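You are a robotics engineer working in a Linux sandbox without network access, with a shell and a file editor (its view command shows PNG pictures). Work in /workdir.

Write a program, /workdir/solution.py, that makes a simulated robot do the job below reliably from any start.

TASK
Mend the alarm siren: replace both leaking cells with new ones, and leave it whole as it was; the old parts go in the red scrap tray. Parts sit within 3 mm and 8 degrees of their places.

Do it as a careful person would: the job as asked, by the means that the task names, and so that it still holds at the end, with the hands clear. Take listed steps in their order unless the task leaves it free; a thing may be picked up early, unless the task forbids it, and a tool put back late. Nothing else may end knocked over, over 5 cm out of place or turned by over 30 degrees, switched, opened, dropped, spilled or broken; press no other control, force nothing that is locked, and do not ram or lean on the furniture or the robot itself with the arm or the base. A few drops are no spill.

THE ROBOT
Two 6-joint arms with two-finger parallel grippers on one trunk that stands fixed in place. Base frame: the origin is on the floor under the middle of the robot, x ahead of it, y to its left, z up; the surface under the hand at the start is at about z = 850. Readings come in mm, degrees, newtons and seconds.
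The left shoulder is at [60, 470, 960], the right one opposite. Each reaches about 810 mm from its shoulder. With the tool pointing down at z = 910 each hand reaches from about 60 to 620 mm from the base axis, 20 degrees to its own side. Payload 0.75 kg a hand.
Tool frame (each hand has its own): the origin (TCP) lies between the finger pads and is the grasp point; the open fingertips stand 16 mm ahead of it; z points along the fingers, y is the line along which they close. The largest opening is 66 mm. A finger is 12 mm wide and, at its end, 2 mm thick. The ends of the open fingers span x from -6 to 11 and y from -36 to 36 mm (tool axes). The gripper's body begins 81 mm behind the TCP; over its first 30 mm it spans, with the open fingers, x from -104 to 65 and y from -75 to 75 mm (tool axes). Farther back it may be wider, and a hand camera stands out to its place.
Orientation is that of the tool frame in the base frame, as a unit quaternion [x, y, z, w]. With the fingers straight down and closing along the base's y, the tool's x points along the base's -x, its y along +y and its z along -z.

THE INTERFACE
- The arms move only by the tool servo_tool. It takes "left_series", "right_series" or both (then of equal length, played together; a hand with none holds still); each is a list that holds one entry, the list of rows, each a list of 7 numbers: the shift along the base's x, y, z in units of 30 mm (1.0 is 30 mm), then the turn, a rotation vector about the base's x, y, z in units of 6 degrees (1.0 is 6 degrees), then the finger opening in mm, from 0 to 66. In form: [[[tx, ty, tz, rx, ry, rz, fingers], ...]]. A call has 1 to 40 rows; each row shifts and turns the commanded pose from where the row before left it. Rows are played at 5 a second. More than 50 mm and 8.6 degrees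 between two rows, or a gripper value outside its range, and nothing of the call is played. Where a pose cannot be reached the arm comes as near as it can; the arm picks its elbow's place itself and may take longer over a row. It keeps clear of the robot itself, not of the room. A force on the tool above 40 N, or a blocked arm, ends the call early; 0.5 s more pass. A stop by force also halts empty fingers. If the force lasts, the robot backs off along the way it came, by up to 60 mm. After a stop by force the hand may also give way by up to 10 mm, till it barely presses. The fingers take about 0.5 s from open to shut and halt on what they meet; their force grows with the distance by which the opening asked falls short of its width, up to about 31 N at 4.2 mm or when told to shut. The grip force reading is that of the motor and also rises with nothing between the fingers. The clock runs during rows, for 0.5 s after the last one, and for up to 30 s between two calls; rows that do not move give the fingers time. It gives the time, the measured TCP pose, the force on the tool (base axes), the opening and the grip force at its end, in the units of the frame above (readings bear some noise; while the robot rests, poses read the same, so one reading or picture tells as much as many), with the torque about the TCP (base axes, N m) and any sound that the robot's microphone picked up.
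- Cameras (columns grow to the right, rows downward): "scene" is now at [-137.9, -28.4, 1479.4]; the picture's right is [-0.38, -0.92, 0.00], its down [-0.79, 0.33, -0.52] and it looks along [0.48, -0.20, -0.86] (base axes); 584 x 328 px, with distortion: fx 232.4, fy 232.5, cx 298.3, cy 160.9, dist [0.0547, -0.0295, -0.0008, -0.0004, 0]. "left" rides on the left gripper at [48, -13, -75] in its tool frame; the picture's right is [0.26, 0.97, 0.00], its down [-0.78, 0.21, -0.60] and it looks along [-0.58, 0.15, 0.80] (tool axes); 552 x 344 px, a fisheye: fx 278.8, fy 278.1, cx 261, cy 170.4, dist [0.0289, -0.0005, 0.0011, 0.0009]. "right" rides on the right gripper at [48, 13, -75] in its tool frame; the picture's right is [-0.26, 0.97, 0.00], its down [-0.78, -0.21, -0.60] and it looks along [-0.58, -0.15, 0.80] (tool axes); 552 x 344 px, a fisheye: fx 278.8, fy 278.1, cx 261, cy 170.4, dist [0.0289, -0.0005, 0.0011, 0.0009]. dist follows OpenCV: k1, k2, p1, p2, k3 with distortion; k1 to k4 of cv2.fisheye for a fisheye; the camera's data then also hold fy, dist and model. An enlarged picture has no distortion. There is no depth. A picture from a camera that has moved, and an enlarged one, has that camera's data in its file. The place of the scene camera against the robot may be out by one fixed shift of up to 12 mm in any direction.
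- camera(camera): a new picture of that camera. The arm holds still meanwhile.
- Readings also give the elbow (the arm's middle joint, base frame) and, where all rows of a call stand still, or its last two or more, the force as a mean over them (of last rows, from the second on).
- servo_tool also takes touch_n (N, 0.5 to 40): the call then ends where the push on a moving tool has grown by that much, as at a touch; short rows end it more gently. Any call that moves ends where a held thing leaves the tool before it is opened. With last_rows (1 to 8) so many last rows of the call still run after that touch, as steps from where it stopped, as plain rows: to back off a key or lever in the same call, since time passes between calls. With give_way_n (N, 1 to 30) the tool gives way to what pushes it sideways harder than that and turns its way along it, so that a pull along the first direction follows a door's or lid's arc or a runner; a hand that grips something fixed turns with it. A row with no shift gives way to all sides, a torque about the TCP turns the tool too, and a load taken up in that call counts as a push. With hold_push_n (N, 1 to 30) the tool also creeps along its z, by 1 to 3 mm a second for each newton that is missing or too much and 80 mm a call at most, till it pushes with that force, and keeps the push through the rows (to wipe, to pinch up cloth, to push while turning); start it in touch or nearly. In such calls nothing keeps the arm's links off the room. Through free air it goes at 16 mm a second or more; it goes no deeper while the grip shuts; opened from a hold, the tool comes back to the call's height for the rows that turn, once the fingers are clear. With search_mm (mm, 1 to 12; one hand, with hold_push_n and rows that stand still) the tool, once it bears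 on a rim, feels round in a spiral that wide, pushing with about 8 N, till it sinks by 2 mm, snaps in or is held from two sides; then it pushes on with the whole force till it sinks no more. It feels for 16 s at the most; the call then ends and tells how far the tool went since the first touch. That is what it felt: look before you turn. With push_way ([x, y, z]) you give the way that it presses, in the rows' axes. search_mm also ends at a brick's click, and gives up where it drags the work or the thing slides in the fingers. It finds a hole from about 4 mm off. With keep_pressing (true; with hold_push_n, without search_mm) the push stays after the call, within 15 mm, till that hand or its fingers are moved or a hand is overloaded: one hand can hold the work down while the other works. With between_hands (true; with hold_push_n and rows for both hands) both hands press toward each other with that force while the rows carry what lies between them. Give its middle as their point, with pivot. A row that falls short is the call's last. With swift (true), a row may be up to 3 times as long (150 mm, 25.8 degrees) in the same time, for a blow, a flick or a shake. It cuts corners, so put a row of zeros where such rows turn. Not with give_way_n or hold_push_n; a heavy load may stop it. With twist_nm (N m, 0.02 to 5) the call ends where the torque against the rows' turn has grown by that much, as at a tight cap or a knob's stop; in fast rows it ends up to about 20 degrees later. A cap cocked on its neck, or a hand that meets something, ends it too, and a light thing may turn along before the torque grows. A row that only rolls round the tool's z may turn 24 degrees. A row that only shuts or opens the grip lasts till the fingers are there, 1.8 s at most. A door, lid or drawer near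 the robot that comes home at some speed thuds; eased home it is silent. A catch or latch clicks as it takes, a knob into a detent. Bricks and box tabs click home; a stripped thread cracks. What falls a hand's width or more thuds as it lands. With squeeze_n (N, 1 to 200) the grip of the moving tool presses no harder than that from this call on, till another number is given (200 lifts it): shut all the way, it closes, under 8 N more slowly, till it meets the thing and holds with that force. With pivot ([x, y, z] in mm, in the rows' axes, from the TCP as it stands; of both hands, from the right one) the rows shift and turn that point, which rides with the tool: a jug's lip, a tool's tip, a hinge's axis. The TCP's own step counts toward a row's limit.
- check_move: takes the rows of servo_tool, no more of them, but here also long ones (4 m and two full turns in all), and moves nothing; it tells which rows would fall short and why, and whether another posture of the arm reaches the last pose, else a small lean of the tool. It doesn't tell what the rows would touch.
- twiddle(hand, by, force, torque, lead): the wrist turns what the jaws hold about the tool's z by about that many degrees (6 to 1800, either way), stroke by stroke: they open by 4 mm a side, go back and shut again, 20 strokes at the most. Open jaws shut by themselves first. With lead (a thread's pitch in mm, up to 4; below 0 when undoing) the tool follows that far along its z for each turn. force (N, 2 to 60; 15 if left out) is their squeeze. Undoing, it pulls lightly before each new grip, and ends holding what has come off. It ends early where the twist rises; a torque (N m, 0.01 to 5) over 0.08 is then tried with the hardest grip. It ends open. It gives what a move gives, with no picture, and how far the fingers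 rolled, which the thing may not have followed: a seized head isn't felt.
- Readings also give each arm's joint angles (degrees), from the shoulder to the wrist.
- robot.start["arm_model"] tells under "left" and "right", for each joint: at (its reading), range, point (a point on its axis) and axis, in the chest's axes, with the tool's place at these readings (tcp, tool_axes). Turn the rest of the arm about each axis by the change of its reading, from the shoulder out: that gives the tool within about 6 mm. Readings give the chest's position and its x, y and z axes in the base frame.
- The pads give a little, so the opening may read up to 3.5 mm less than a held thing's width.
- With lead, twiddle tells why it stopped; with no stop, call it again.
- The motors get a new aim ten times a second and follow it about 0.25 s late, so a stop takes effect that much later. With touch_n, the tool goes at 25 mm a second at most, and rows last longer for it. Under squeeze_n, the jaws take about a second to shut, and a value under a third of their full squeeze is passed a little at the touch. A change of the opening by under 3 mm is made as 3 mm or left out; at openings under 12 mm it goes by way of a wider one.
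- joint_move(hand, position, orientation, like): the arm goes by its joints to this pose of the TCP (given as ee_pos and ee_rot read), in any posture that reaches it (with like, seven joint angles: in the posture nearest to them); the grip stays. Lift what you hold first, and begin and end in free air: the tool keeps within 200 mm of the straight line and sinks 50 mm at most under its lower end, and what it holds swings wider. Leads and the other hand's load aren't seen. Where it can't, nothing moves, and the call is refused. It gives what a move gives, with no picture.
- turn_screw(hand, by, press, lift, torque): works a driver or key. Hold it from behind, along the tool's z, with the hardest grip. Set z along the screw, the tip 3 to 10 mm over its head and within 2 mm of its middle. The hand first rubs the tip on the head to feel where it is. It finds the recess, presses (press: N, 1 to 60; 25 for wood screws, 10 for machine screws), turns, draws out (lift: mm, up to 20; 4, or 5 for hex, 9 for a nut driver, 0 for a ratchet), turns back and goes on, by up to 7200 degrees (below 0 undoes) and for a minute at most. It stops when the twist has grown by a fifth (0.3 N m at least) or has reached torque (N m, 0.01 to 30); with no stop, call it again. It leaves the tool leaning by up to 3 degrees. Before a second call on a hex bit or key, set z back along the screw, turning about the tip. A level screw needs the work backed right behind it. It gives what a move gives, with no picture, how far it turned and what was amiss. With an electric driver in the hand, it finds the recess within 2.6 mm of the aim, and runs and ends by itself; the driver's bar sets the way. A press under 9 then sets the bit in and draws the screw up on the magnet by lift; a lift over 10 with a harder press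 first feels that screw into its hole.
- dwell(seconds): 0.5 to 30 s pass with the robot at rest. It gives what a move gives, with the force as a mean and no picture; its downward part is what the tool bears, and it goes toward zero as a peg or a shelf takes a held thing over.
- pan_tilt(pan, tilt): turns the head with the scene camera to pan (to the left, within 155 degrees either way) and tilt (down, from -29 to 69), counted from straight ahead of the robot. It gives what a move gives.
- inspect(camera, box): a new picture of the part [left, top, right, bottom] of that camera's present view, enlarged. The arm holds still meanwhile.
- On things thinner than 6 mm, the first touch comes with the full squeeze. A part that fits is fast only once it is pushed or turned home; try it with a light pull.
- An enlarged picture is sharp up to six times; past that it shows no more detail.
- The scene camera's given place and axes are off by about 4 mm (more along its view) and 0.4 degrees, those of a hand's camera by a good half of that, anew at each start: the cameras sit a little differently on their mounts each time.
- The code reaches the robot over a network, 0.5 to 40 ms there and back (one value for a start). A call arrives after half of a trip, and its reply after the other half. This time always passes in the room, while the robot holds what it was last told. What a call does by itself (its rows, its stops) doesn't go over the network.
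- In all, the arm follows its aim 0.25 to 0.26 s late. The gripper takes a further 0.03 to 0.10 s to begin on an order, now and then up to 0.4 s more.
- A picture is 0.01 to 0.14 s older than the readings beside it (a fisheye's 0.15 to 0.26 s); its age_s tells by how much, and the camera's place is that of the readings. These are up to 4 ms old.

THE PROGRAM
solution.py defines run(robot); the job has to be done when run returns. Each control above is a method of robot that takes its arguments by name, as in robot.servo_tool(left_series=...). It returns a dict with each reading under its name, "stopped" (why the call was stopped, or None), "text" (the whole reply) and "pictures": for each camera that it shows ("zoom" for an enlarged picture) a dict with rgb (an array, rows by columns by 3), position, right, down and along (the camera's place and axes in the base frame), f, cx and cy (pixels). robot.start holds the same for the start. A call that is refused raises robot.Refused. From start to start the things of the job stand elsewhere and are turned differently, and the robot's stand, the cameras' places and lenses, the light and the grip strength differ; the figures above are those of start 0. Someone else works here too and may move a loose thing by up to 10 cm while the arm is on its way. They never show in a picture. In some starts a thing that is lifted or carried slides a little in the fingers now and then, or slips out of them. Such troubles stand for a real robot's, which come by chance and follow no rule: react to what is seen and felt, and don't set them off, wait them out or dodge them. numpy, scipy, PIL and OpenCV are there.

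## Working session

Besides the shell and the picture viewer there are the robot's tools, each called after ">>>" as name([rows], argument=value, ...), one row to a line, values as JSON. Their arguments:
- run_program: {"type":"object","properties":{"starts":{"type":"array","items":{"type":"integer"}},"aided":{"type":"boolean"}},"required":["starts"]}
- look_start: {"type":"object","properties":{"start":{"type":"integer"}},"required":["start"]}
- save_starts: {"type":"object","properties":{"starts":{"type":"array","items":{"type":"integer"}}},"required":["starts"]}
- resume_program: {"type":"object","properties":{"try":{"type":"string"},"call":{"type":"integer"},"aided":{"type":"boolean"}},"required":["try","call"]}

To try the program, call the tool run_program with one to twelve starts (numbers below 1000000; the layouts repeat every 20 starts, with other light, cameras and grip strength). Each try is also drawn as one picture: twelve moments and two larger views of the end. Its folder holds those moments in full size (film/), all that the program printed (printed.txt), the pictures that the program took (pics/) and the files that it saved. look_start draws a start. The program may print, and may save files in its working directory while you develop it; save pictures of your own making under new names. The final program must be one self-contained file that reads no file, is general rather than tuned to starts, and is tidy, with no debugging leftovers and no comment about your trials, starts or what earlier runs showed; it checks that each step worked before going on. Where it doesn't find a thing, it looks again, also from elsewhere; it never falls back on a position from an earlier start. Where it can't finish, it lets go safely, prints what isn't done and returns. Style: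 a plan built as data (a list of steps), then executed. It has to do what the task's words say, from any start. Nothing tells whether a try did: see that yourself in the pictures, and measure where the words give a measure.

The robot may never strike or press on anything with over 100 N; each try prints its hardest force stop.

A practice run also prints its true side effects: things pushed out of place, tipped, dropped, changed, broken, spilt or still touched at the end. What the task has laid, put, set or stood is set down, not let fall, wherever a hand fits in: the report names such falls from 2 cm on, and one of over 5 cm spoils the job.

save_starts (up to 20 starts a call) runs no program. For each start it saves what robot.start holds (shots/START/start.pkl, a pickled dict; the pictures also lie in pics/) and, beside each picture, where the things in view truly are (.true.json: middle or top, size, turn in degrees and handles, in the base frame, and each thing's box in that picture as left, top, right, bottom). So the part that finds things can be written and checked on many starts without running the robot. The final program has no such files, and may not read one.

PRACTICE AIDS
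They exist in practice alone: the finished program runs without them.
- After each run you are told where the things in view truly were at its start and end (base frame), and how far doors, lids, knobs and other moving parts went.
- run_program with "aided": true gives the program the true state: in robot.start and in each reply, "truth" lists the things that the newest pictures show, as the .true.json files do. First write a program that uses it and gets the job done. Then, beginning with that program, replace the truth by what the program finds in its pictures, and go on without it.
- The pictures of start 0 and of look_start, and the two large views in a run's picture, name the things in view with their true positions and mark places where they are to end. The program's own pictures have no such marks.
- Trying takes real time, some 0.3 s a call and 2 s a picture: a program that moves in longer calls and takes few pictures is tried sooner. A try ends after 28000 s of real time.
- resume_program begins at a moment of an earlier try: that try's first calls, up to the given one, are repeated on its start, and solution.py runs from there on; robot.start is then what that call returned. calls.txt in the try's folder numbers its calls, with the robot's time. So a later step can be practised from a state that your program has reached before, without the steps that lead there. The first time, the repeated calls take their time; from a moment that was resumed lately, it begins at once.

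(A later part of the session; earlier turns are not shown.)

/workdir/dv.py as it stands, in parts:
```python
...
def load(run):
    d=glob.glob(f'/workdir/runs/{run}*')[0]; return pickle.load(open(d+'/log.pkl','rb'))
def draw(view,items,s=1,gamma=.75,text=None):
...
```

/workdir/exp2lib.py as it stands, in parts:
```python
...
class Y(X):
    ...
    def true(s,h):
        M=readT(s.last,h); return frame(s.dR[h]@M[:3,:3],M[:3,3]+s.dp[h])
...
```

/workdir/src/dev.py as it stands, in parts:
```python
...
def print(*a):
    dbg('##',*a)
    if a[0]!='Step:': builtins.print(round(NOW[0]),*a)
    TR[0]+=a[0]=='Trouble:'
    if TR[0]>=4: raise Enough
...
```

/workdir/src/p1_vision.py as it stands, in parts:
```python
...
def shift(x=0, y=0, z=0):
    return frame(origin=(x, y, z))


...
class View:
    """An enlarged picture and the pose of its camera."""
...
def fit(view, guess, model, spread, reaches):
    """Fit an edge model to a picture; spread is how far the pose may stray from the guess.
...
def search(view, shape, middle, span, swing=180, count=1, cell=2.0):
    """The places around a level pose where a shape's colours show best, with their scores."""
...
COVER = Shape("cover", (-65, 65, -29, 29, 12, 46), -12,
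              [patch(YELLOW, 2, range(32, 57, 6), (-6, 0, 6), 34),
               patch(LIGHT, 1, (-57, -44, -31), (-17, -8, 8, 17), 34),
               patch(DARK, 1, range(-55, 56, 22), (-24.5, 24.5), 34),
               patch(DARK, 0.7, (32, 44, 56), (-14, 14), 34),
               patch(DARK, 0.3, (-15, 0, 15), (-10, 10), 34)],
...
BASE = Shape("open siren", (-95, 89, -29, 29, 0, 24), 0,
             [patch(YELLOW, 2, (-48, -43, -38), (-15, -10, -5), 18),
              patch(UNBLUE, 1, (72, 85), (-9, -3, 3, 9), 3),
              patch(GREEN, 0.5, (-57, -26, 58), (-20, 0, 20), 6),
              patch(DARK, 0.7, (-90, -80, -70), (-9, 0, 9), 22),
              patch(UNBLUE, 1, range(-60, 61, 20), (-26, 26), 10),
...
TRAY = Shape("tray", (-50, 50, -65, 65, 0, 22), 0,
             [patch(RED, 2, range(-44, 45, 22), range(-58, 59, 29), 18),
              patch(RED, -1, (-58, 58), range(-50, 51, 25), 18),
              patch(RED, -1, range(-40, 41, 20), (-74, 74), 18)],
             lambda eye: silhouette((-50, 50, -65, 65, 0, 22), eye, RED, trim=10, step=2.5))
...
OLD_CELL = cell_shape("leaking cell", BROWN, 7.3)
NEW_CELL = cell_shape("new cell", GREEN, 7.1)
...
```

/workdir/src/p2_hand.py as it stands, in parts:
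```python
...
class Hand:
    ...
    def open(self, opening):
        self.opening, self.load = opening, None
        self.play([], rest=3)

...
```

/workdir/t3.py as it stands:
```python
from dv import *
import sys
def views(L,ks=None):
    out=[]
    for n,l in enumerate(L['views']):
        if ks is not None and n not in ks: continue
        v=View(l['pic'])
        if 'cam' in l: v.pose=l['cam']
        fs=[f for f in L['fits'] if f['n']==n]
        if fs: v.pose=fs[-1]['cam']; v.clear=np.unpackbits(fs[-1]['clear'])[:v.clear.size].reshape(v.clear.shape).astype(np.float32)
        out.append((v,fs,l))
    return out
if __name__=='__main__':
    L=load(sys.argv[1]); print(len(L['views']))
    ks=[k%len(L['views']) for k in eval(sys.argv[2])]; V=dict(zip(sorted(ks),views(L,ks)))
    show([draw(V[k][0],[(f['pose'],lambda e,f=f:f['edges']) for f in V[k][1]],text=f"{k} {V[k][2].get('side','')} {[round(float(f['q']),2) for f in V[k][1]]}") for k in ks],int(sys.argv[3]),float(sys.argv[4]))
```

```bash
cd /workdir && for r in 014_start0 015_start1 015_start3 015_start13 015_start9; do echo == $r; grep -E "##|bench|FAILED|!" runs/$r/dbg.txt | cut -c1-210 | head -50; done
```

```text
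== 014_start0
  15.8 v1    bench [332.0, -33.8, 852.8] open False siren None cover [-10, -7, 0] tray [-196, 10, -180] old [] new [[125, -32, -1], [125, 24, -2]]
  15.8 v1   ## Step: calibrate the hand cameras
  28.6 v7    bench [332.0, -33.9, 852.8] open False siren [-10, -7, 0] cover [-10, -7, 0] tray [-196, 10, -180] old [] new [[125, -32, -1], [125, 24, -2]]
  28.6 v7   ## Step: take the cover off
  57.1 v11     ! heard: pop
  79.1 v13   bench [332.0, -33.7, 852.8] open True siren [-10, -7, 0] cover [-24, 64, 0] tray [-196, 10, -180] old [[8, 7, 0], [8, -21, 0]] new [[125, 24, -2], [125, -32, -2]]
  79.1 v13  ## Step: scrap the first leaking cell
 110.5 v17     ! heard: pop
 131.3 v19   bench [332.1, -33.7, 852.8] open True siren [-10, -6, 0] cover [-24, 64, 0] tray [-196, 10, -180] old [[8, -20, 0], [-36, -76, -2]] new [[125, 24, -2], [125, -33, -2]]
 131.3 v19  ## Step: scrap the first leaking cell
 154.6 v23   sight FAILED leaking cell () 0.25
 154.6 v23  ## Trouble: the leaking cell is not where it was
 171.8 v25   bench [332.1, -33.7, 852.8] open True siren [-10, -6, 0] cover [-24, 64, 0] tray [-196, 10, -180] old [[8, -20, 0], [-120, -68, -177]] new [[125, 24, -3], [125, -32, -2]]
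 171.8 v25  ## Step: scrap the first leaking cell
 195.8 v29   sight FAILED leaking cell () 0.18
 195.8 v29  ## Trouble: the leaking cell is not where it was
 210.6 v31   bench [332.1, -33.7, 852.8] open True siren [-10, -6, 0] cover [-24, 64, 0] tray [-196, 10, -180] old [[8, -20, 0], [-64, -61, -179]] new [[126, 24, -3], [125, -32, -2]]
 210.6 v31  ## Step: scrap the first leaking cell
 236.1 v35   sight FAILED leaking cell () 0.25
 236.1 v35  ## Trouble: the leaking cell is not where it was
 251.0 v37   bench [332.2, -33.8, 852.8] open True siren [-10, -6, 0] cover [-24, 64, 0] tray [-196, 10, -180] old [[8, -20, 0], [-5, -60, -180]] new [[125, 24, -3], [125, -32, -1]]
 251.0 v37  ## Step: scrap the first leaking cell
 275.3 v41   sight FAILED leaking cell () 0.24
 275.3 v41  ## Trouble: the leaking cell is not where it was
 287.9 v43   bench [332.2, -33.8, 852.8] open True siren [-10, -6, 0] cover [-24, 64, 0] tray [-196, 10, -180] old [[8, -20, 0], [-110, -62, -176]] new [[125, -32, -2], [125, 24, -3]]
 287.9 v43  ## Step: scrap the first leaking cell
 308.5 v47   sight FAILED leaking cell () 0.19
 308.5 v47  ## Trouble: the leaking cell is not where it was
 323.1 v49   bench [332.2, -33.9, 852.8] open True siren [-10, -6, 0] cover [-24, 64, 0] tray [-196, 10, -180] old [[8, -20, 0], [-52, -59, -179]] new [[125, 24, -3], [125, -32, -1]]
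 323.1 v49  ## Step: scrap the first leaking cell
 343.8 v53   sight FAILED leaking cell () 0.18
 343.8 v53  ## Trouble: the leaking cell is not where it was
 359.9 v55   bench [332.3, -33.9, 852.8] open True siren [-10, -6, 0] cover [-24, 64, 0] tray [-196, 10, -180] old [[8, -20, 0], [6, -61, -180]] new [[125, -32, -2], [125, 24, -3]]
 359.9 v55  ## Step: scrap the first leaking cell
 383.6 v59   sight FAILED leaking cell () 0.19
 383.6 v59  ## Trouble: the leaking cell is not where it was
 397.3 v61   bench [332.4, -34.0, 852.8] open True siren [-10, -6, 0] cover [-24, 64, 0] tray [-196, 10, -180] old [[8, -20, 0], [-111, -62, -179]] new [[125, -32, -2], [125, 23, -2]]
 397.3 v61  ## Step: scrap the first leaking cell
 418.2 v65   sight FAILED leaking cell () 0.25
 418.2 v65  ## Trouble: the leaking cell is not where it was
 433.6 v67   bench [332.4, -34.1, 852.8] open True siren [-10, -6, 0] cover [-24, 64, 0] tray [-196, 10, -180] old [[8, -20, 0], [-53, -61, -177]] new [[125, -32, -2], [125, 24, -2]]
 433.6 v67  ## Step: scrap the first leaking cell
 457.4 v71   sight FAILED leaking cell () 0.21
 457.4 v71  ## Trouble: the leaking cell is not where it was
 473.4 v73   bench [332.5, -34.1, 852.8] open True siren [-10, -6, 0] cover [-24, 64, 0] tray [-196, 10, -180] old [[8, -20, 0], [5, -60, -179]] new [[125, -32, -2], [125, 23, -2]]
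 473.4 v73  ## Step: scrap the first leaking cell
 497.8 v77   sight FAILED leaking cell () 0.26
 497.8 v77  ## Trouble: the leaking cell is not where it was
 510.4 v79   bench [332.5, -34.2, 852.8] open True siren [-10, -6, 0] cover [-24, 64, 0] tray [-196, 10, -180] old [[8, -20, 0], [-112, -63, -178]] new [[125, -32, -2], [125, 24, -2]]
 510.4 v79  ## Step: scrap the first leaking cell
== 015_start1
  17.4 v1    bench [384.8, 9.4, 864.4] open False siren None cover [-10, -7, 0] tray [-195, 11, -180] old [] new [[126, -32, -1], [126, 25, -2]]
  17.4 v1   ## Step: calibrate the hand cameras
  31.8 v8    bench [384.8, 9.4, 864.4] open False siren [-10, -7, 0] cover [-10, -7, 0] tray [-195, 11, -180] old [] new [[126, -32, -1], [126, 25, -2]]
  31.8 v8   ## Step: take the cover off
  60.4 v12     ! heard: pop
  86.6 v14   bench [384.9, 9.5, 864.4] open True siren [-10, -7, 0] cover [193, -12, 90] tray [-195, 11, -180] old [[8, 7, 0], [8, -21, 0]] new [[126, -32, -1], [126, 25, -2]]
  86.6 v14  ## Step: scrap the first leaking cell
 118.9 v18     ! heard: pop
 141.7 v20   bench [384.8, 9.5, 864.4] open True siren [-10, -6, 0] cover [193, -12, 90] tray [-195, 11, -180] old [[8, -20, 0], [11, -73, 0]] new [[126, -32, -1], [126, 25, -2]]
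 141.7 v20  ## Step: scrap the first leaking cell
 174.7 v25   bench [384.8, 9.5, 864.4] open True siren [-10, -6, 0] cover [193, -12, 90] tray [-195, 12, -180] old [[8, -20, 0]] new [[126, -32, -1], [126, 25, -2]]
 177.1 v26   bench [384.8, 9.5, 864.4] open True siren [-10, -6, 0] cover [193, -12, 90] tray [-195, 12, -180] old [[8, -20, 0]] new [[126, -32, -1], [126, 25, -2]]
 181.1 v27   bench [384.8, 9.5, 864.4] open True siren [-10, -6, 0] cover [193, -12, 90] tray [-195, 12, -180] old [[8, -20, 0], [-195, -13, 1]] new [[126, -32, -1], [126, 25, -2]]
 183.1 v27  ## Step: scrap the second leaking cell
 210.4 v31     ! heard: pop
 229.8 v33   bench [384.9, 9.5, 864.4] open True siren [-10, -6, 0] cover [193, -12, 90] tray [-195, 12, -180] old [[12, -71, -3]] new [[126, -32, -2], [126, 25, -2]]
 232.2 v34   bench [384.9, 9.5, 864.4] open True siren [-10, -6, 0] cover [193, -12, 90] tray [-195, 12, -180] old [[12, -71, -3]] new [[126, -32, -2], [126, 25, -2]]
 236.2 v35   bench [384.9, 9.5, 864.4] open True siren [-10, -6, 0] cover [193, -12, 90] tray [-195, 12, -180] old [[12, -71, -3], [-210, -9, -178]] new [[126, -32, -2], [126, 25, -2]]
 238.2 v35  ## Step: scrap the second leaking cell
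 270.7 v40   bench [384.9, 9.5, 864.4] open True siren [-10, -6, 0] cover [193, -12, 90] tray [-196, 15, -1] old [] new [[126, -32, -1], [126, 25, -2]]
 273.1 v41   bench [384.9, 9.5, 864.4] open True siren [-10, -6, 0] cover [193, -12, 90] tray [-196, 15, -1] old [] new [[126, -32, -1], [126, 25, -2]]
 277.1 v42   bench [384.9, 9.5, 864.4] open True siren [-10, -6, 0] cover [193, -12, 90] tray [-196, 15, -1] old [[-206, -12, -177], [-194, 38, 1]] new [[126, -32, -1], [126, 25, -2]]
 279.1 v42  ## Step: fit the rear new cell
 311.9 v47     ! heard: snap
 319.6 v48   bench [385.0, 9.5, 864.4] open True siren [-10, -4, 0] cover [193, -12, 90] tray [-196, 15, -1] old [] new [[8, 10, 0], [126, -32, -2]]
 322.1 v49   bench [385.0, 9.5, 864.4] open True siren [-10, -4, 0] cover [193, -12, 90] tray [-196, 15, -1] old [] new [[8, 10, 0], [126, -32, -2]]
 326.2 v50   bench [385.0, 9.5, 864.4] open True siren [-10, -4, 0] cover [193, -12, 90] tray [-196, 15, -1] old [[-206, -12, -178]] new [[8, 10, 0], [126, -32, -2]]
 331.0 v51   bench [385.0, 9.5, 864.4] open True siren [-10, -4, 0] cover [193, -12, 90] tray [-196, 15, -1] old [[-206, -12, -178]] new [[8, 10, 0], [126, -32, -2]]
 336.2 v52   bench [385.0, 9.5, 864.4] open True siren [-10, -4, 0] cover [193, -12, 90] tray [-196, 15, -1] old [[-206, -12, -178], [-189, -14, 3]] new [[8, 10, 0], [126, -32, -2]]
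 338.7 v52  ## Step: fit the front new cell
 366.7 v57     ! heard: snap
 373.1 v58   bench [385.2, 9.5, 864.4] open True siren [-11, -4, -1] cover [193, -12, 90] tray [-196, 15, -1] old [[-210, 38, -176]] new [[8, 9, -1], [7, -19, -1]]
 375.7 v59   bench [385.2, 9.5, 864.4] open True siren [-11, -4, -1] cover [193, -12, 90] tray [-196, 15, -1] old [[-210, 38, -176]] new [[8, 9, -1], [7, -19, -1]]
 379.9 v60   bench [385.2, 9.5, 864.4] open True siren [-11, -4, -1] cover [193, -12, 90] tray [-196, 15, -1] old [[-210, 38, -176], [-206, -12, -177]] new [[8, 9, -1], [7, -19, -1]]
 381.9 v60  ## Step: put the cover on
 411.0 v66   sight FAILED open siren () 0.44
 411.0 v66  ## Trouble: the open siren is not where it was
 417.1 v68   bench [385.1, 9.5, 864.6] open True siren [-11, -4, -1] cover [-9, 68, 0] tray [-196, 15, -1] old [] new [[8, 9, -1], [7, -19, -1]]
 419.7 v69   bench [385.1, 9.5, 864.6] open True siren [-11, -4, -1] cover [-9, 68, 0] tray [-196, 15, -1] old [] new [[8, 9, -1], [7, -19, -1]]
 423.7 v70   bench [385.1, 9.5, 864.6] open True siren [-11, -4, -1] cover [-9, 68, 0] tray [-196, 15, -1] old [[-206, -12, -177], [-206, 38, -178]] new [[8, 9, -1], [7, -19, -1]]
 425.8 v70  ## Step: put the cover on
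 449.0 v76   sight FAILED open siren () 0.29
 449.0 v76  ## Trouble: the open siren is not where it was
 455.6 v78   bench [385.1, 9.5, 864.6] open True siren [-11, -4, -1] cover [-10, 67, -1] tray [-196, 15, -1] old [] new [[8, 9, -1], [7, -19, -1]]
 458.0 v79   bench [385.1, 9.5, 864.6] open True siren [-11, -4, -1] cover [-10, 67, -1] tray [-196, 15, -1] old [] new [[8, 9, -1], [7, -19, -1]]
 462.2 v80   bench [385.1, 9.5, 864.6] open True siren [-11, -4, -1] cover [-10, 67, -1] tray [-196, 15, -1] old [[-212, -11, -177], [-212, 39, -179]] new [[8, 9, -1], [7, -19, -1]]
 464.2 v80  ## Step: put the cover on
 488.6 v86   sight FAILED open siren () 0.4
 488.6 v86  ## Trouble: the open siren is not where it was
 495.2 v88   bench [385.1, 9.5, 864.6] open True siren [-11, -4, -1] cover [-9, 68, -1] tray [-196, 15, -1] old [] new [[8, 9, -1], [7, -19, -1]]
== 015_start3
   0.0 v0   ## Trouble: the left arm cannot reach that far
   8.7 v1    bench [336.9, -81.3, 860.1] open False siren None cover [-8, -7, 0] tray [-195, 15, 0] old [] new [[127, -32, -3], [127, 24, -3]]
   8.7 v1   ## Step: calibrate the hand cameras
  21.2 v6    bench [336.9, -81.3, 860.1] open False siren [-8, -7, 0] cover [-8, -7, 0] tray [-195, 13, -180] old [] new [[127, -32, -2], [127, 24, -3]]
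  21.2 v6   ## Step: take the cover off
  53.5 v10     ! heard: pop
  75.8 v12   bench [336.9, -81.4, 859.9] open True siren [-8, -8, 0] cover [-8, 65, 1] tray [-195, 13, -180] old [[10, 7, 0], [10, -21, 0]] new [[127, -32, -3], [127, 24, -3]]
  75.8 v12  ## Step: scrap the first leaking cell
 108.8 v16     ! heard: pop
 133.1 v19   bench [336.9, -81.3, 859.9] open True siren [-8, -7, 1] cover [-8, 65, 1] tray [-195, 15, 0] old [[10, -21, 1], [-205, -12, -176]] new [[127, -32, -3], [127, 24, -3]]
 133.1 v19  ## Step: scrap the second leaking cell
 170.8 v23     ! heard: pop
 177.7 v24   sight FAILED leaking cell () 0.59
 177.7 v24  ## Trouble: the leaking cell is not where it was
 190.2 v26   bench [337.0, -81.3, 859.9] open True siren [-8, -7, 0] cover [-8, 65, 1] tray [-195, 14, 0] old [[-205, -12, -176], [12, -63, 0]] new [[127, -33, -3], [127, 24, -4]]
 190.2 v26  ## Step: scrap the second leaking cell
 227.1 v31   bench [337.0, -81.4, 859.9] open True siren [-8, -7, 0] cover [-8, 65, 1] tray [-195, 15, 0] old [[-207, 39, -177]] new [[127, -33, -3], [127, 24, -4]]
 229.6 v32   bench [337.0, -81.4, 859.9] open True siren [-8, -7, 0] cover [-8, 65, 1] tray [-195, 15, 0] old [[-207, 39, -177]] new [[127, -33, -3], [127, 24, -4]]
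 233.6 v33   bench [337.0, -81.4, 859.9] open True siren [-8, -7, 0] cover [-8, 65, 1] tray [-195, 15, 0] old [[-207, 39, -177], [-208, -13, 180]] new [[127, -33, -3], [127, 24, -4]]
 235.7 v33  ## Step: fit the rear new cell
 264.5 v38     ! heard: snap
 271.0 v39   bench [337.0, -81.3, 859.9] open True siren [-8, -7, 0] cover [-8, 65, 1] tray [-195, 15, 0] old [[-207, 39, -177]] new [[10, 8, 0], [127, -33, -4]]
 273.5 v40   bench [337.0, -81.3, 859.9] open True siren [-8, -7, 0] cover [-8, 65, 1] tray [-195, 15, 0] old [[-207, 39, -177]] new [[10, 8, 0], [127, -33, -4]]
 277.7 v41   bench [337.0, -81.3, 859.9] open True siren [-8, -7, 0] cover [-8, 65, 1] tray [-195, 15, 0] old [[-207, 39, -177], [-208, -13, 180]] new [[10, 8, 0], [127, -33, -4]]
 279.8 v41  ## Step: fit the front new cell
 312.9 v46     ! heard: snap
 319.4 v47   bench [337.2, -81.3, 859.9] open True siren [-8, -7, -1] cover [-8, 65, 1] tray [-195, 15, 0] old [[-207, 38, -177]] new [[11, 7, -1], [10, -21, -1]]
 321.9 v48   bench [337.2, -81.3, 859.9] open True siren [-8, -7, -1] cover [-8, 65, 1] tray [-195, 15, 0] old [[-207, 38, -177]] new [[11, 7, -1], [10, -21, -1]]
 325.9 v49   bench [337.2, -81.3, 859.9] open True siren [-8, -7, -1] cover [-8, 65, 1] tray [-195, 15, 0] old [[-207, 38, -177], [-208, -13, 180]] new [[11, 7, -1], [10, -21, -1]]
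 328.0 v49  ## Step: put the cover on
 348.9 v55   sight FAILED open siren () 0.6
 348.9 v55  ## Trouble: the open siren is not where it was
 366.8 v57   bench [337.2, -81.3, 860.1] open True siren [-8, -7, -1] cover [199, 61, 90] tray [-195, 15, 0] old [[-207, 38, -177]] new [[10, 7, -1], [10, -21, -1]]
 369.4 v58   bench [337.2, -81.3, 860.1] open True siren [-8, -7, -1] cover [199, 61, 90] tray [-195, 15, 0] old [[-207, 38, -177]] new [[10, 7, -1], [10, -21, -1]]
 373.6 v59   bench [337.2, -81.3, 860.1] open True siren [-8, -7, -1] cover [199, 61, 90] tray [-195, 15, 0] old [[-207, 38, -177], [-208, -13, 179]] new [[10, 7, -1], [10, -21, -1]]
 375.7 v59  ## Step: put the cover on
 408.0 v65   sight FAILED open siren () 0.58
 408.0 v65  ## Trouble: the open siren is not where it was
== 015_start13
  16.7 v1    bench [315.9, 67.3, 869.6] open False siren None cover [-10, -7, 0] tray None old [] new [[126, -32, -2], [126, 25, -2]]
  16.7 v1   ## Step: calibrate the hand cameras
  30.0 v7    bench [315.9, 67.4, 869.6] open False siren [-10, -7, 0] cover [-10, -7, 0] tray None old [] new [[126, -32, -2], [126, 25, -2]]
  32.4 v8    bench [315.9, 67.4, 869.6] open False siren [-10, -7, 0] cover [-10, -7, 0] tray None old [] new [[126, -32, -2], [126, 25, -2]]
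  36.5 v9    bench [315.9, 67.4, 869.6] open False siren [-10, -7, 0] cover [-10, -7, 0] tray [-198, 25, -180] old [] new [[126, -32, -2], [126, 25, -2]]
  38.7 v9   ## Step: take the cover off
  69.7 v13     ! heard: pop
  97.3 v15   bench [315.9, 67.3, 869.6] open True siren [-10, -7, 0] cover [196, -11, 89] tray None old [[9, 7, 0], [8, -21, 0]] new [[126, -32, -2], [126, 25, -1]]
  99.7 v16   bench [315.9, 67.3, 869.6] open True siren [-10, -7, 0] cover [196, -11, 89] tray None old [[9, 7, 0], [8, -21, 0]] new [[126, -32, -2], [126, 25, -1]]
 103.8 v17   bench [315.9, 67.3, 869.6] open True siren [-10, -7, 0] cover [196, -11, 89] tray [-198, 15, -179] old [[9, 7, 0], [8, -21, 0]] new [[126, -32, -2], [126, 25, -1]]
 106.0 v17  ## Step: scrap the first leaking cell
 136.0 v21     ! heard: pop
 157.9 v23   bench [316.4, 67.2, 869.3] open True siren [-10, -5, 0] cover [196, -11, 89] tray None old [[8, -19, 0], [69, -73, -1]] new [[126, -32, -2], [126, 24, -2]]
 160.4 v24   bench [316.4, 67.2, 869.3] open True siren [-10, -5, 0] cover [196, -11, 89] tray None old [[8, -19, 0], [69, -73, -1]] new [[126, -32, -2], [126, 24, -2]]
 164.5 v25   bench [316.4, 67.2, 869.3] open True siren [-10, -5, 0] cover [196, -11, 89] tray [-201, 14, -178] old [[8, -19, 0], [69, -73, -1]] new [[126, -32, -2], [126, 24, -2]]
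 166.7 v25  ## Step: scrap the first leaking cell
 199.2 v30   bench [316.4, 67.2, 869.4] open True siren [-10, -5, 0] cover [196, -11, 89] tray [-196, 11, -180] old [[9, -19, 0], [-196, -12, 3]] new [[126, -32, -2], [126, 24, -2]]
 199.2 v30  ## Step: scrap the second leaking cell
 231.2 v34     ! heard: pop
 252.4 v36   bench [316.5, 67.2, 869.4] open True siren [-8, -3, 0] cover [196, -12, 89] tray [-196, 11, -180] old [[71, -74, -1]] new [[126, 24, -2], [126, -32, -1]]
 254.8 v37   bench [316.5, 67.2, 869.4] open True siren [-8, -3, 0] cover [196, -12, 89] tray [-196, 11, -180] old [[71, -74, -1]] new [[126, 24, -2], [126, -32, -1]]
 258.9 v38   bench [316.5, 67.2, 869.4] open True siren [-8, -3, 0] cover [196, -12, 89] tray [-196, 11, -180] old [[71, -74, -1], [-201, -10, 1]] new [[126, 24, -2], [126, -32, -1]]
 261.0 v38  ## Step: scrap the second leaking cell
 299.4 v43   bench [316.4, 67.2, 869.5] open True siren [-8, -3, 0] cover [196, -12, 89] tray [-196, 14, 179] old [] new [[126, 25, -2], [126, -32, -1]]
 301.9 v44   bench [316.4, 67.2, 869.5] open True siren [-8, -3, 0] cover [196, -12, 89] tray [-196, 14, 179] old [] new [[126, 25, -2], [126, -32, -1]]
 306.1 v45   bench [316.4, 67.2, 869.5] open True siren [-8, -3, 0] cover [196, -12, 89] tray [-196, 14, 179] old [[-199, -10, 0], [-212, 40, -178]] new [[126, 25, -2], [126, -32, -1]]
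 308.3 v45  ## Step: fit the rear new cell
 337.5 v50     ! heard: snap
 344.1 v51   bench [316.4, 67.2, 869.5] open True siren [-7, -2, -1] cover [196, -12, 89] tray [-196, 14, -1] old [] new [[11, 12, -1], [126, -32, -1]]
 346.5 v52   bench [316.4, 67.2, 869.5] open True siren [-7, -2, -1] cover [196, -12, 89] tray [-196, 14, -1] old [] new [[11, 12, -1], [126, -32, -1]]
 350.8 v53   bench [316.4, 67.2, 869.5] open True siren [-7, -2, -1] cover [196, -12, 89] tray [-196, 14, -1] old [[-199, -10, 1], [-199, 40, 1]] new [[11, 12, -1], [126, -32, -1]]
 352.9 v53  ## Step: fit the front new cell
 373.8 v58   sight FAILED new cell () 0.56
 373.8 v58  ## Trouble: the new cell is not where it was
 388.6 v60   bench [316.4, 67.2, 869.5] open True siren [-8, -2, -1] cover [196, -12, 89] tray [-196, 14, 179] old [[-207, -12, -176], [-207, 37, -177]] new [[11, 12, -1], [8, -58, 0]]
 388.6 v60  ## Step: fit the front new cell
 412.5 v65   sight FAILED new cell () 0.56
 412.5 v65  ## Trouble: the new cell is not where it was
 426.8 v67   bench [316.4, 67.2, 869.5] open True siren [-7, -2, -1] cover [196, -12, 89] tray [-196, 14, 179] old [[-207, 37, -177]] new [[11, 12, -1], [67, -58, 2]]
 429.3 v68   bench [316.4, 67.2, 869.5] open True siren [-7, -2, -1] cover [196, -12, 89] tray [-196, 14, 179] old [[-207, 37, -177]] new [[11, 12, -1], [67, -58, 2]]
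 433.5 v69   bench [316.4, 67.2, 869.5] open True siren [-7, -2, -1] cover [196, -12, 89] tray [-196, 14, 179] old [[-207, 37, -177], [-197, -12, 0]] new [[11, 12, -1], [67, -58, 2]]
 435.7 v69  ## Step: fit the front new cell
 464.8 v74     ! heard: snap
 472.6 v75   bench [316.4, 67.2, 869.5] open True siren [-7, -3, -1] cover [196, -12, 89] tray [-196, 14, 179] old [] new [[11, 11, -1], [10, -17, -1]]
 475.0 v76   bench [316.4, 67.2, 869.5] open True siren [-7, -3, -1] cover [196, -12, 89] tray [-196, 14, 179] old [] new [[11, 11, -1], [10, -17, -1]]
 479.2 v77   bench [316.4, 67.2, 869.5] open True siren [-7, -3, -1] cover [196, -12, 89] tray [-196, 14, 179] old [[-198, -12, 1], [-197, 37, 1]] new [[11, 11, -1], [10, -17, -1]]
 481.4 v77  ## Step: put the cover on
 512.6 v83   sight FAILED open siren () 0.46
 512.6 v83  ## Trouble: the open siren is not where it was
 519.7 v85   bench [316.4, 67.1, 869.5] open True siren [-7, -3, -1] cover [-7, -72, -2] tray [-196, 14, -1] old [] new [[11, 11, -1], [11, -17, -1]]
== 015_start9
   0.0 v0   ## Trouble: the left arm cannot reach that far
   8.7 v1    bench [433.8, -135.3, 865.6] open False siren None cover [-9, -7, 0] tray [-196, 11, -180] old [] new [[126, 25, -2], [126, -32, -3]]
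   8.7 v1   ## Step: calibrate the hand cameras
   8.7 v1   ## Trouble: the left arm cannot reach that far
   8.7 v2    bench [433.6, -135.2, 865.7] open False siren [-9, -7, 0] cover [-9, -7, 0] tray [-196, 11, -180] old [] new [[126, 25, -2], [126, -32, -3]]
   8.7 v2   ## Step: calibrate the hand cameras
   8.7 v2   ## Trouble: the left arm cannot reach that far
   8.7 v3    bench [433.6, -135.2, 865.7] open False siren [-9, -7, 0] cover [-9, -7, 0] tray [-196, 11, 0] old [] new [[126, 25, -2], [126, -32, -3]]
   8.7 v3   ## Step: calibrate the hand cameras
   8.7 v3   ## Trouble: the left arm cannot reach that far
```

View /workdir/runs/015_start3/film.png

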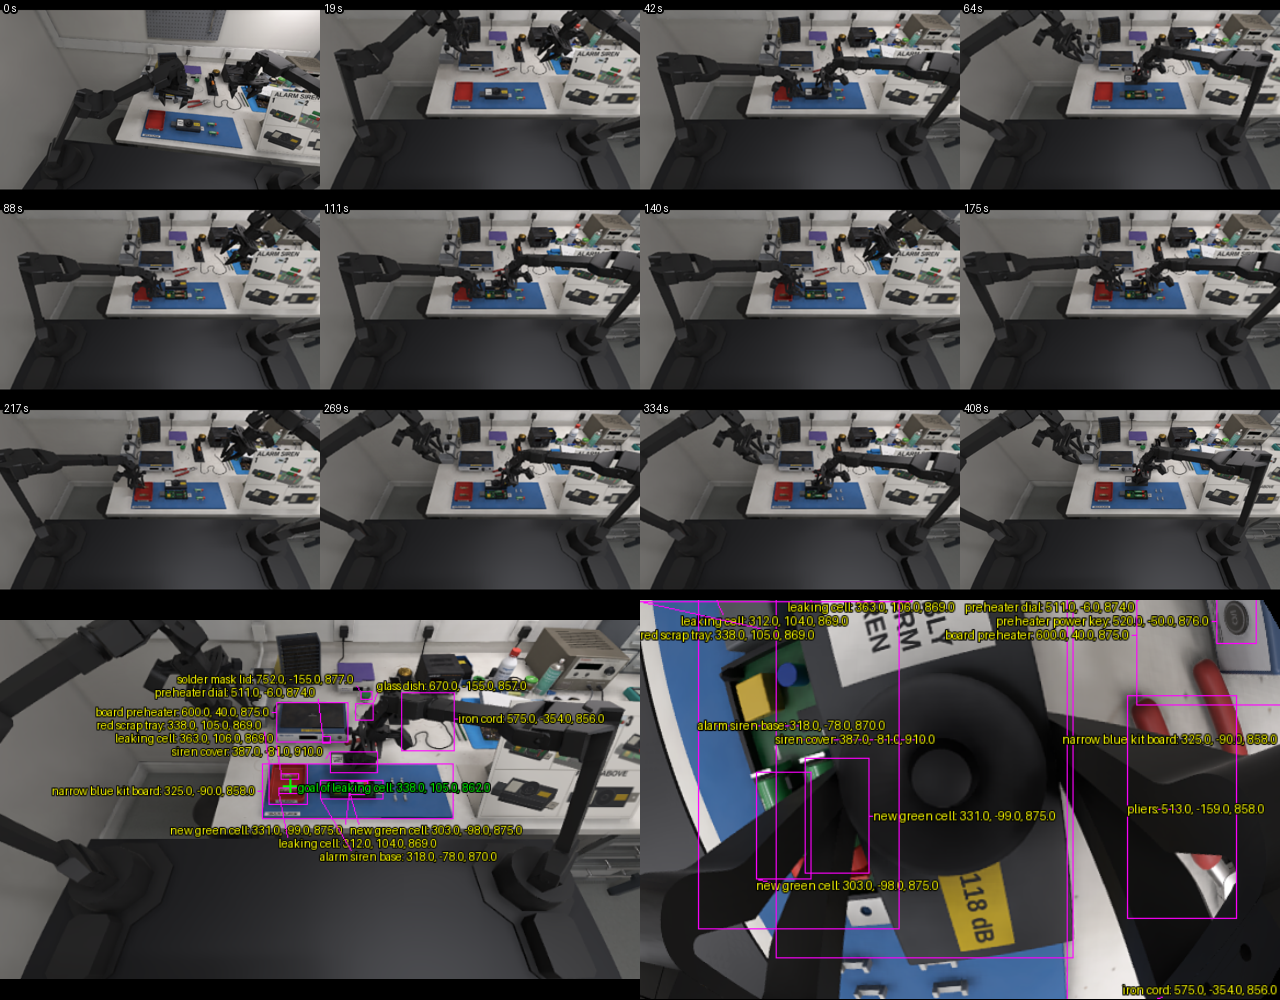

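```bash
cd /workdir && cat > u6.py <<'E'
from dv import *
import sys
exec(open('/workdir/src/p2_hand.py').read()); exec(open('/workdir/src/p3_job.py').read())
# colour cast: board colour per start & camera
for n in range(20):
    st=pickle.load(open(f'shots/{n}/start.pkl','rb')); o=[]
    for c in('scene','left','right'):
        rgb=st['pictures'][c]['rgb'].astype(np.float32); r,g,b=np.moveaxis(np.log(rgb+12),-1,0)
        blue=(b-r>.4)&(g-b<-.08); red=(r-g>.6)&(g-b<.3); white=(rgb.min(-1)>110)&(abs(r-g)<.15)&(abs(g-b)<.2)&(rgb.max(-1)<245)
        f=lambda m:[round(float(np.median(x[m])),2) for x in(r-g,g-b,(r+g+b)/3)] if m.sum()>30 else None
        o.append((f(blue),f(white)))
    print(n,*o)
E
python u6.py
```

```text
0 ([-0.39, -0.38, 4.73], [0.03, 0.01, 5.12]) ([-0.4, -0.35, 4.86], [0.02, 0.01, 5.27]) ([-0.42, -0.39, 4.84], [0.03, -0.01, 5.41])
1 ([-0.44, -0.33, 4.84], [-0.01, 0.04, 5.12]) ([-0.45, -0.34, 4.89], [-0.03, 0.02, 5.3]) ([-0.43, -0.32, 4.86], [0.01, 0.05, 5.34])
2 ([-0.43, -0.37, 4.72], [-0.01, 0.01, 5.13]) ([-0.41, -0.37, 4.81], [0.01, 0.01, 5.22]) ([-0.37, -0.35, 4.7], [0.06, 0.03, 5.33])
3 ([-0.41, -0.33, 4.43], [0.01, 0.06, 5.08]) ([-0.39, -0.36, 4.69], [0.02, 0.02, 5.14]) ([-0.45, -0.37, 4.66], [0.01, 0.02, 5.22])
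4 ([-0.39, -0.32, 4.76], [0.04, 0.07, 5.04]) ([-0.39, -0.3, 4.91], [0.02, 0.05, 5.32]) ([-0.42, -0.32, 4.75], [0.01, 0.06, 5.37])
5 ([-0.4, -0.34, 4.69], [0.03, 0.04, 5.09]) ([-0.38, -0.34, 4.91], [0.03, 0.04, 5.31]) ([-0.41, -0.35, 4.73], [0.02, 0.03, 5.35])
6 ([-0.45, -0.38, 4.52], [-0.02, 0.02, 5.02]) ([-0.43, -0.36, 4.76], [-0.01, 0.01, 5.19]) ([-0.39, -0.34, 4.71], [0.05, 0.05, 5.31])
7 ([-0.41, -0.36, 4.52], [0.02, 0.03, 5.06]) ([-0.34, -0.15, 5.37], [0.03, 0.01, 4.99]) ([-0.42, -0.36, 4.68], [0.01, 0.02, 5.29])
8 ([-0.41, -0.36, 4.64], [0.01, 0.03, 5.03]) ([-0.38, -0.34, 4.93], [0.03, 0.04, 5.25]) ([-0.58, -0.36, 4.78], [0.04, 0.03, 5.3])
9 ([-0.39, -0.38, 4.59], [0.02, 0.01, 5.07]) ([-0.37, -0.35, 4.82], [0.04, 0.03, 5.18]) ([-0.39, -0.35, 4.88], [0.03, 0.03, 5.32])
10 ([-0.37, -0.34, 4.67], [0.06, 0.04, 5.06]) ([-0.35, -0.32, 4.82], [0.07, 0.06, 5.23]) ([-0.38, -0.33, 4.84], [0.05, 0.05, 5.34])
11 ([-0.38, -0.32, 4.62], [0.04, 0.07, 5.09]) ([-0.35, -0.29, 4.89], [0.06, 0.09, 5.19]) ([-0.38, -0.31, 4.83], [0.05, 0.07, 5.36])
12 ([-0.39, -0.37, 4.56], [0.03, 0.02, 5.09]) ([-0.39, -0.34, 4.81], [0.02, 0.03, 5.22]) ([-0.4, -0.35, 4.65], [0.04, 0.04, 5.24])
13 ([-0.44, -0.43, 4.49], [-0.02, -0.04, 5.15]) ([-0.41, -0.42, 4.68], [0.0, -0.04, 5.2]) ([-0.42, -0.41, 4.73], [0.01, -0.02, 5.36])
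14 ([-0.44, -0.37, 4.61], [-0.01, 0.02, 5.0]) ([-0.41, -0.34, 4.85], [-0.01, 0.04, 5.28]) ([-0.44, -0.36, 4.94], [-0.01, 0.02, 5.34])
15 ([-0.38, -0.33, 4.51], [0.04, 0.06, 5.12]) ([-0.37, -0.34, 4.67], [0.04, 0.05, 5.18]) ([-0.38, -0.32, 4.6], [0.05, 0.06, 5.23])
16 ([-0.36, -0.32, 4.79], [0.06, 0.06, 5.14]) ([-0.37, -0.31, 4.89], [0.04, 0.06, 5.28]) ([-0.39, -0.34, 4.67], [0.04, 0.04, 5.3])
17 ([-0.44, -0.32, 4.72], [-0.01, 0.05, 5.03]) ([-0.39, -0.34, 4.62], [0.01, 0.04, 5.14]) ([-0.41, -0.32, 4.86], [0.02, 0.06, 5.39])
18 ([-0.36, -0.31, 4.85], [0.05, 0.08, 5.12]) ([-0.41, -0.32, 4.57], [0.01, 0.06, 5.1]) ([-0.43, -0.34, 4.73], [0.0, 0.04, 5.35])
19 ([-0.45, -0.35, 4.69], [-0.03, 0.03, 5.08]) ([-0.44, -0.37, 4.71], [-0.02, 0.01, 5.14]) ([-0.45, -0.36, 4.85], [-0.01, 0.02, 5.43])
```

```bash
cd /workdir && cat > u7.py <<'E'
from dv import *
import sys,re
exec(open('/workdir/src/p2_hand.py').read()); exec(open('/workdir/src/p3_job.py').read())
for run in sys.argv[1:]:
    L=load(run); print('==',run)
    hv=[n for n,l in enumerate(L['views']) if 'side' not in l and n>0]
    B=[f['pose'] for f in L['fits'] if f['n']==hv[0]][0]
    for n in hv[::2]:
        v=View(L['views'][n]['pic']); o=[]
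        for sh,h,c in((TRAY,0,1),(COVER,-12,1),(COVER,0,1),(BASE,0,1),(OLD_CELL,11,4),(NEW_CELL,11,3)):
            s=''
            for sc,g in search(v,sh,B@shift(z=h),(270,135),count=c):
                if sc<.3: continue
                sp=5*np.array([1,1,.002,.002,.002,.5]); p,q=fit(v,g,sh.edges,sp,(6,5,4,3,3)); s+=f' {sc:.2f}/{q:.2f}'
            o.append(sh.name[:4]+s)
        print(n,' | '.join(o))
E
python u7.py 015_start1 015_start3 015_start13
```

```text
== 015_start1
1 tray 0.99/0.49 | cove 0.95/0.93 | cove 0.97/0.99 | open 0.66/0.23 | leak | new  0.93/0.95 0.88/0.94
15 tray 0.99/0.51 | cove 0.80/1.00 | cove 0.80/1.00 | open 0.69/0.94 | leak 0.64/0.82 0.63/0.82 0.37/0.28 | new  0.93/0.95 0.89/0.94 0.48/0.23
30 tray 0.93/0.49 | cove 0.80/1.00 | cove 0.80/1.00 | open 0.68/0.93 | leak 0.70/0.58 0.56/0.82 0.33/0.25 0.32/0.19 | new  0.93/0.95 0.90/0.95 0.44/0.30
43 tray 0.87/0.72 | cove 0.80/1.00 | cove 0.79/1.00 | open 0.68/0.94 | leak 0.73/0.53 0.69/0.57 0.37/0.20 0.37/0.24 | new  0.92/0.95 0.92/0.95 0.54/0.32
59 tray 0.73/0.57 | cove 0.80/1.00 | cove 0.79/1.00 | open 0.64/0.43 | leak 0.82/0.57 0.74/0.61 0.41/0.21 0.39/0.13 | new  0.57/0.24 0.52/0.37 0.41/0.29
66 tray 0.72/0.63 | cove 0.79/0.99 | cove 0.78/1.00 | open 0.55/0.15 | leak 0.83/0.54 0.75/0.52 0.44/0.09 0.42/0.14 | new  0.51/0.38 0.49/0.24 0.37/0.35
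75 tray 0.88/0.75 | cove 0.81/1.00 | cove 0.80/1.00 | open 0.68/0.94 | leak 0.75/0.55 0.70/0.64 0.39/0.16 0.36/0.21 | new  0.78/0.79 0.73/0.41 0.71/0.35
85 tray 0.87/0.74 | cove 0.94/1.00 | cove 0.95/1.00 | open 0.90/0.78 | leak 0.76/0.50 0.74/0.55 0.40/0.14 0.40/0.21 | new  0.79/0.80 0.73/0.38 0.69/0.48
== 015_start3
1 tray 0.97/0.96 | cove 0.97/0.92 | cove 0.98/0.98 | open 0.63/0.14 | leak | new  0.94/0.83 0.92/0.82
12 tray 0.98/0.88 | cove 0.94/0.97 | cove 0.95/0.99 | open 0.81/0.88 | leak 0.93/0.82 0.91/0.82 0.53/0.39 | new  0.94/0.82 0.92/0.80 0.46/0.27
25 tray 0.93/0.98 | cove 0.57/0.88 | cove 0.57/0.82 | open 0.66/0.81 | leak 0.96/0.53 0.43/0.18 0.37/0.18 0.37/0.13 | new  0.93/0.81 0.60/0.53 0.46/0.66
31 tray 0.90/0.96 | cove 0.95/0.99 | cove 0.95/0.99 | open 0.83/0.87 | leak 0.96/0.71 0.96/0.53 0.48/0.19 0.44/0.15 | new  0.93/0.73 0.93/0.82 0.60/0.39
47 tray 0.90/0.96 | cove 0.94/0.99 | cove 0.95/1.00 | open 0.84/0.86 | leak 0.96/0.67 0.96/0.58 0.49/0.24 0.43/0.26 | new  0.81/0.88 0.74/0.34 0.71/0.44
57 tray 0.90/0.96 | cove 0.72/0.92 | cove 0.70/0.97 | open 0.73/0.93 | leak 0.96/0.71 0.96/0.65 0.48/0.22 0.43/0.30 | new  0.81/0.76 0.74/0.32 0.70/0.47
== 015_start13
1 tray 0.99/0.49 | cove 0.95/0.93 | cove 0.97/0.99 | open 0.66/0.23 | leak | new  0.93/0.95 0.88/0.94
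15 tray 0.99/0.51 | cove 0.80/1.00 | cove 0.80/1.00 | open 0.69/0.94 | leak 0.64/0.82 0.63/0.82 0.37/0.28 | new  0.93/0.95 0.89/0.94 0.48/0.23
30 tray 0.93/0.49 | cove 0.80/1.00 | cove 0.80/1.00 | open 0.68/0.93 | leak 0.70/0.58 0.56/0.82 0.33/0.25 0.32/0.19 | new  0.93/0.95 0.90/0.95 0.44/0.30
43 tray 0.87/0.72 | cove 0.80/1.00 | cove 0.79/1.00 | open 0.68/0.94 | leak 0.73/0.53 0.69/0.57 0.37/0.20 0.37/0.24 | new  0.92/0.95 0.92/0.95 0.54/0.32
59 tray 0.73/0.57 | cove 0.80/1.00 | cove 0.79/1.00 | open 0.64/0.43 | leak 0.82/0.57 0.74/0.61 0.41/0.21 0.39/0.13 | new  0.57/0.24 0.52/0.37 0.41/0.29
66 tray 0.72/0.63 | cove 0.79/0.99 | cove 0.78/1.00 | open 0.55/0.15 | leak 0.83/0.54 0.75/0.52 0.44/0.09 0.42/0.14 | new  0.51/0.38 0.49/0.24 0.37/0.35
75 tray 0.88/0.75 | cove 0.81/1.00 | cove 0.80/1.00 | open 0.68/0.94 | leak 0.75/0.55 0.70/0.64 0.39/0.16 0.36/0.21 | new  0.78/0.79 0.73/0.41 0.71/0.35
85 tray 0.87/0.74 | cove 0.94/1.00 | cove 0.95/1.00 | open 0.90/0.78 | leak 0.76/0.50 0.74/0.55 0.40/0.14 0.40/0.21 | new  0.79/0.80 0.73/0.38 0.69/0.48
```

```bash
cd /workdir && python - <<'E'
s=open('dv.py').read()
s=s.replace("d=glob.glob(f'/workdir/runs/{run}*')[0]; return","d=sorted(glob.glob(f'/workdir/runs/{run}*'),key=len)[0]; return")
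open('dv.py','w').write(s)
E
grep -n "sight tray" runs/015_start*/dbg.txt | cut -c1-160; python t3.py 015_start3 '[18,30,33,31]' 2 1.1
```

```text
runs/015_start1/dbg.txt:127: 163.2 v24   sight tray () 1.0 [1.5, -3.1, 1.8, -0.6, -0.9, -0.1]
runs/015_start1/dbg.txt:210: 261.4 v39   sight tray () 1.0 [2.0, -2.7, 1.7, -0.6, -1.8, -0.4]
runs/015_start13/dbg.txt:142: 187.5 v29   sight tray () 1.0 [-4.5, 1.7, 0.8, -0.3, -0.7, -1.6]
runs/015_start13/dbg.txt:225: 289.1 v42   sight tray () 1.0 [0.1, -1.3, 1.0, 0.1, -0.9, 0.3]
runs/015_start3/dbg.txt:102: 121.3 v18   sight tray () 1.0 [-3.3, -0.3, 2.2, -0.7, 0.7, 0.3]
runs/015_start3/dbg.txt:182: 215.3 v30   sight tray () 1.0 [3.9, -3.2, 0.6, 1.1, 0.0, 0.1]
66
```

View /tmp/m.png

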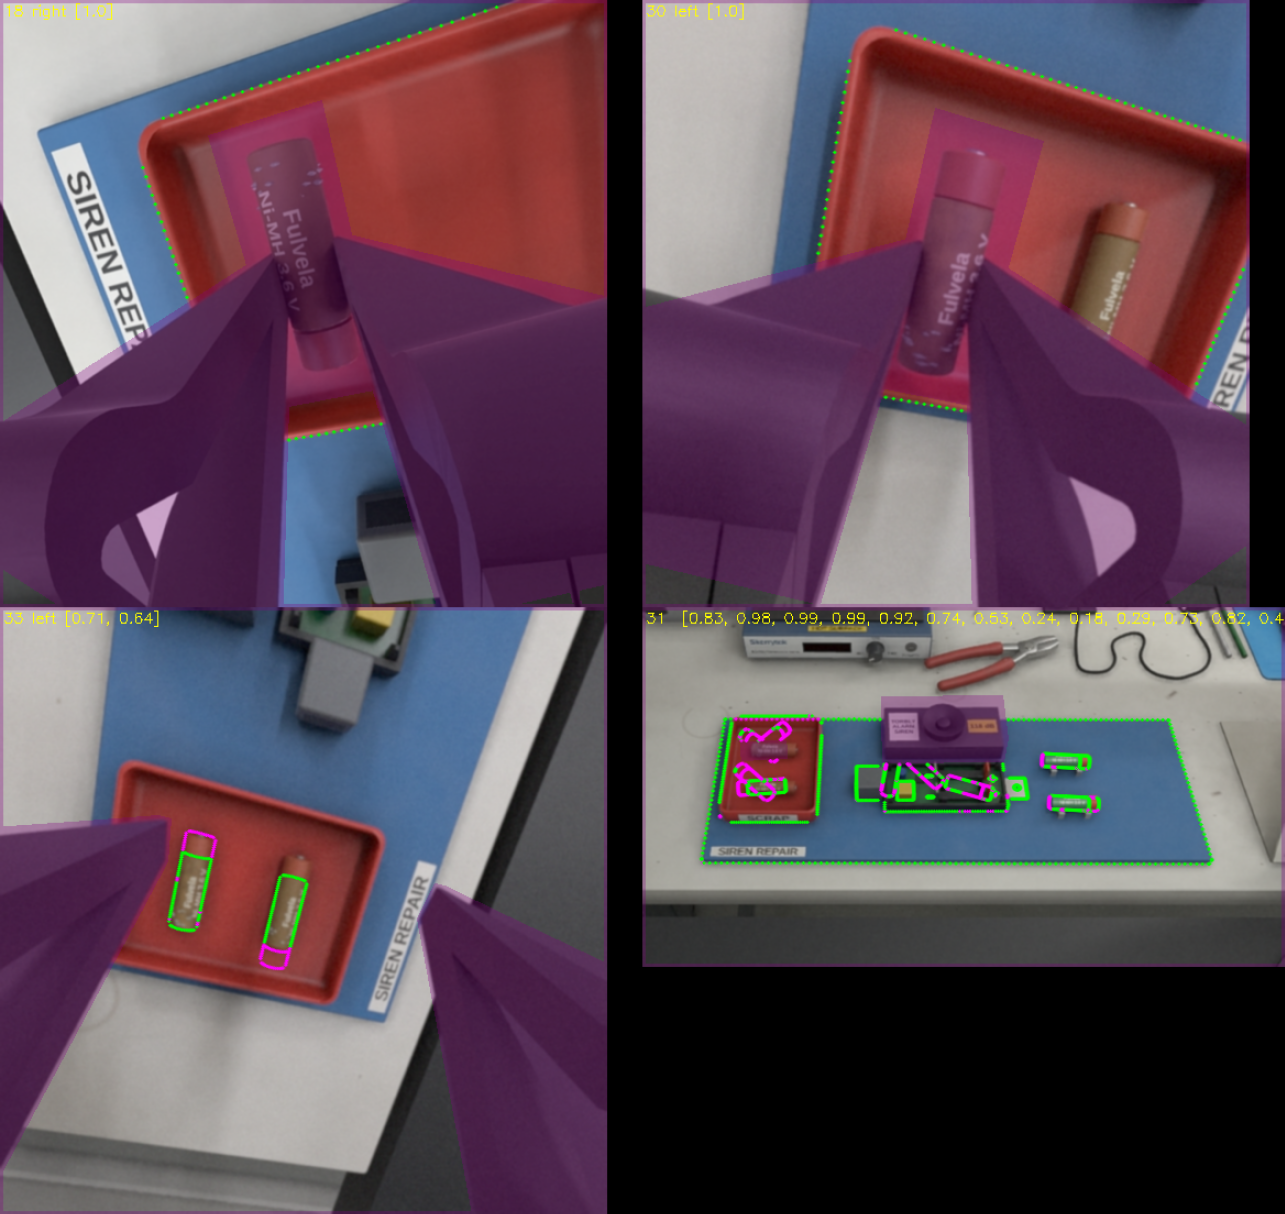

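```bash
cd /workdir && cat > u8.py <<'E'
from dv import *
exec(open('/workdir/src/p2_hand.py').read()); exec(open('/workdir/src/p3_job.py').read())
for n in range(20):
    st=pickle.load(open(f'shots/{n}/start.pkl','rb'))
    T=json.load(open(glob.glob(f'shots/{n}/**/*scene.true.json',recursive=True)[0]))
    T=T if isinstance(T,list) else T.get('things',T)
    if n==0: print(T[0], [t['name'] for t in T])
    b=[t for t in T if 'kit board' in t['name']][0]; c=np.array(b.get('top') or b.get('middle'))
    f=lambda p:[round(-(p[1]-c[1])),round(p[0]-c[0]),round(p[2]-858)]
    tall=[(t['name'][:14],f(t.get('middle') or t.get('top'))[:2],[round(x) for x in t['size']]) for t in T if 'size' in t and t['size'][2]>45 and abs(f(t.get('middle') or t.get('top'))[1])<330 and 'siren' not in t['name']]
    print(n,c[:2],'L',f(st['left_ee_pos']),'R',f(st['right_ee_pos']),tall)
E
python u8.py | cut -c1-330
```

```text
{'name': 'new green cell', 'centre': [292.0, -165.0, 870.0], 'size': [50.0, 14.0, 14.0], 'yaw': -90.0, 'tilt': 9, 'foot_top_z': [862.0, 878.0], 'box': [277, 135, 292, 144]} ['new green cell', 'new green cell', 'siren cover', 'red scrap tray', 'red scrap tray', 'alarm siren base', 'narrow blue kit board', 'preheater dial', 'preheTraceback (most recent call last):
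  File "/workdir/u8.py", line 10, in <module>
    tall=[(t['name'][:14],f(t.get('middle') or t.get('top'))[:2],[round(x) for x in t['size']]) for t in T if 'size' in t and t['size'][2]>45 and abs(f(t.get('middle') or t.get('top'))[1])<330 and 'siren' not in t['name']]
                                                                                                                              ~~~~~~~~~^^^
IndexError: list index out of range
```

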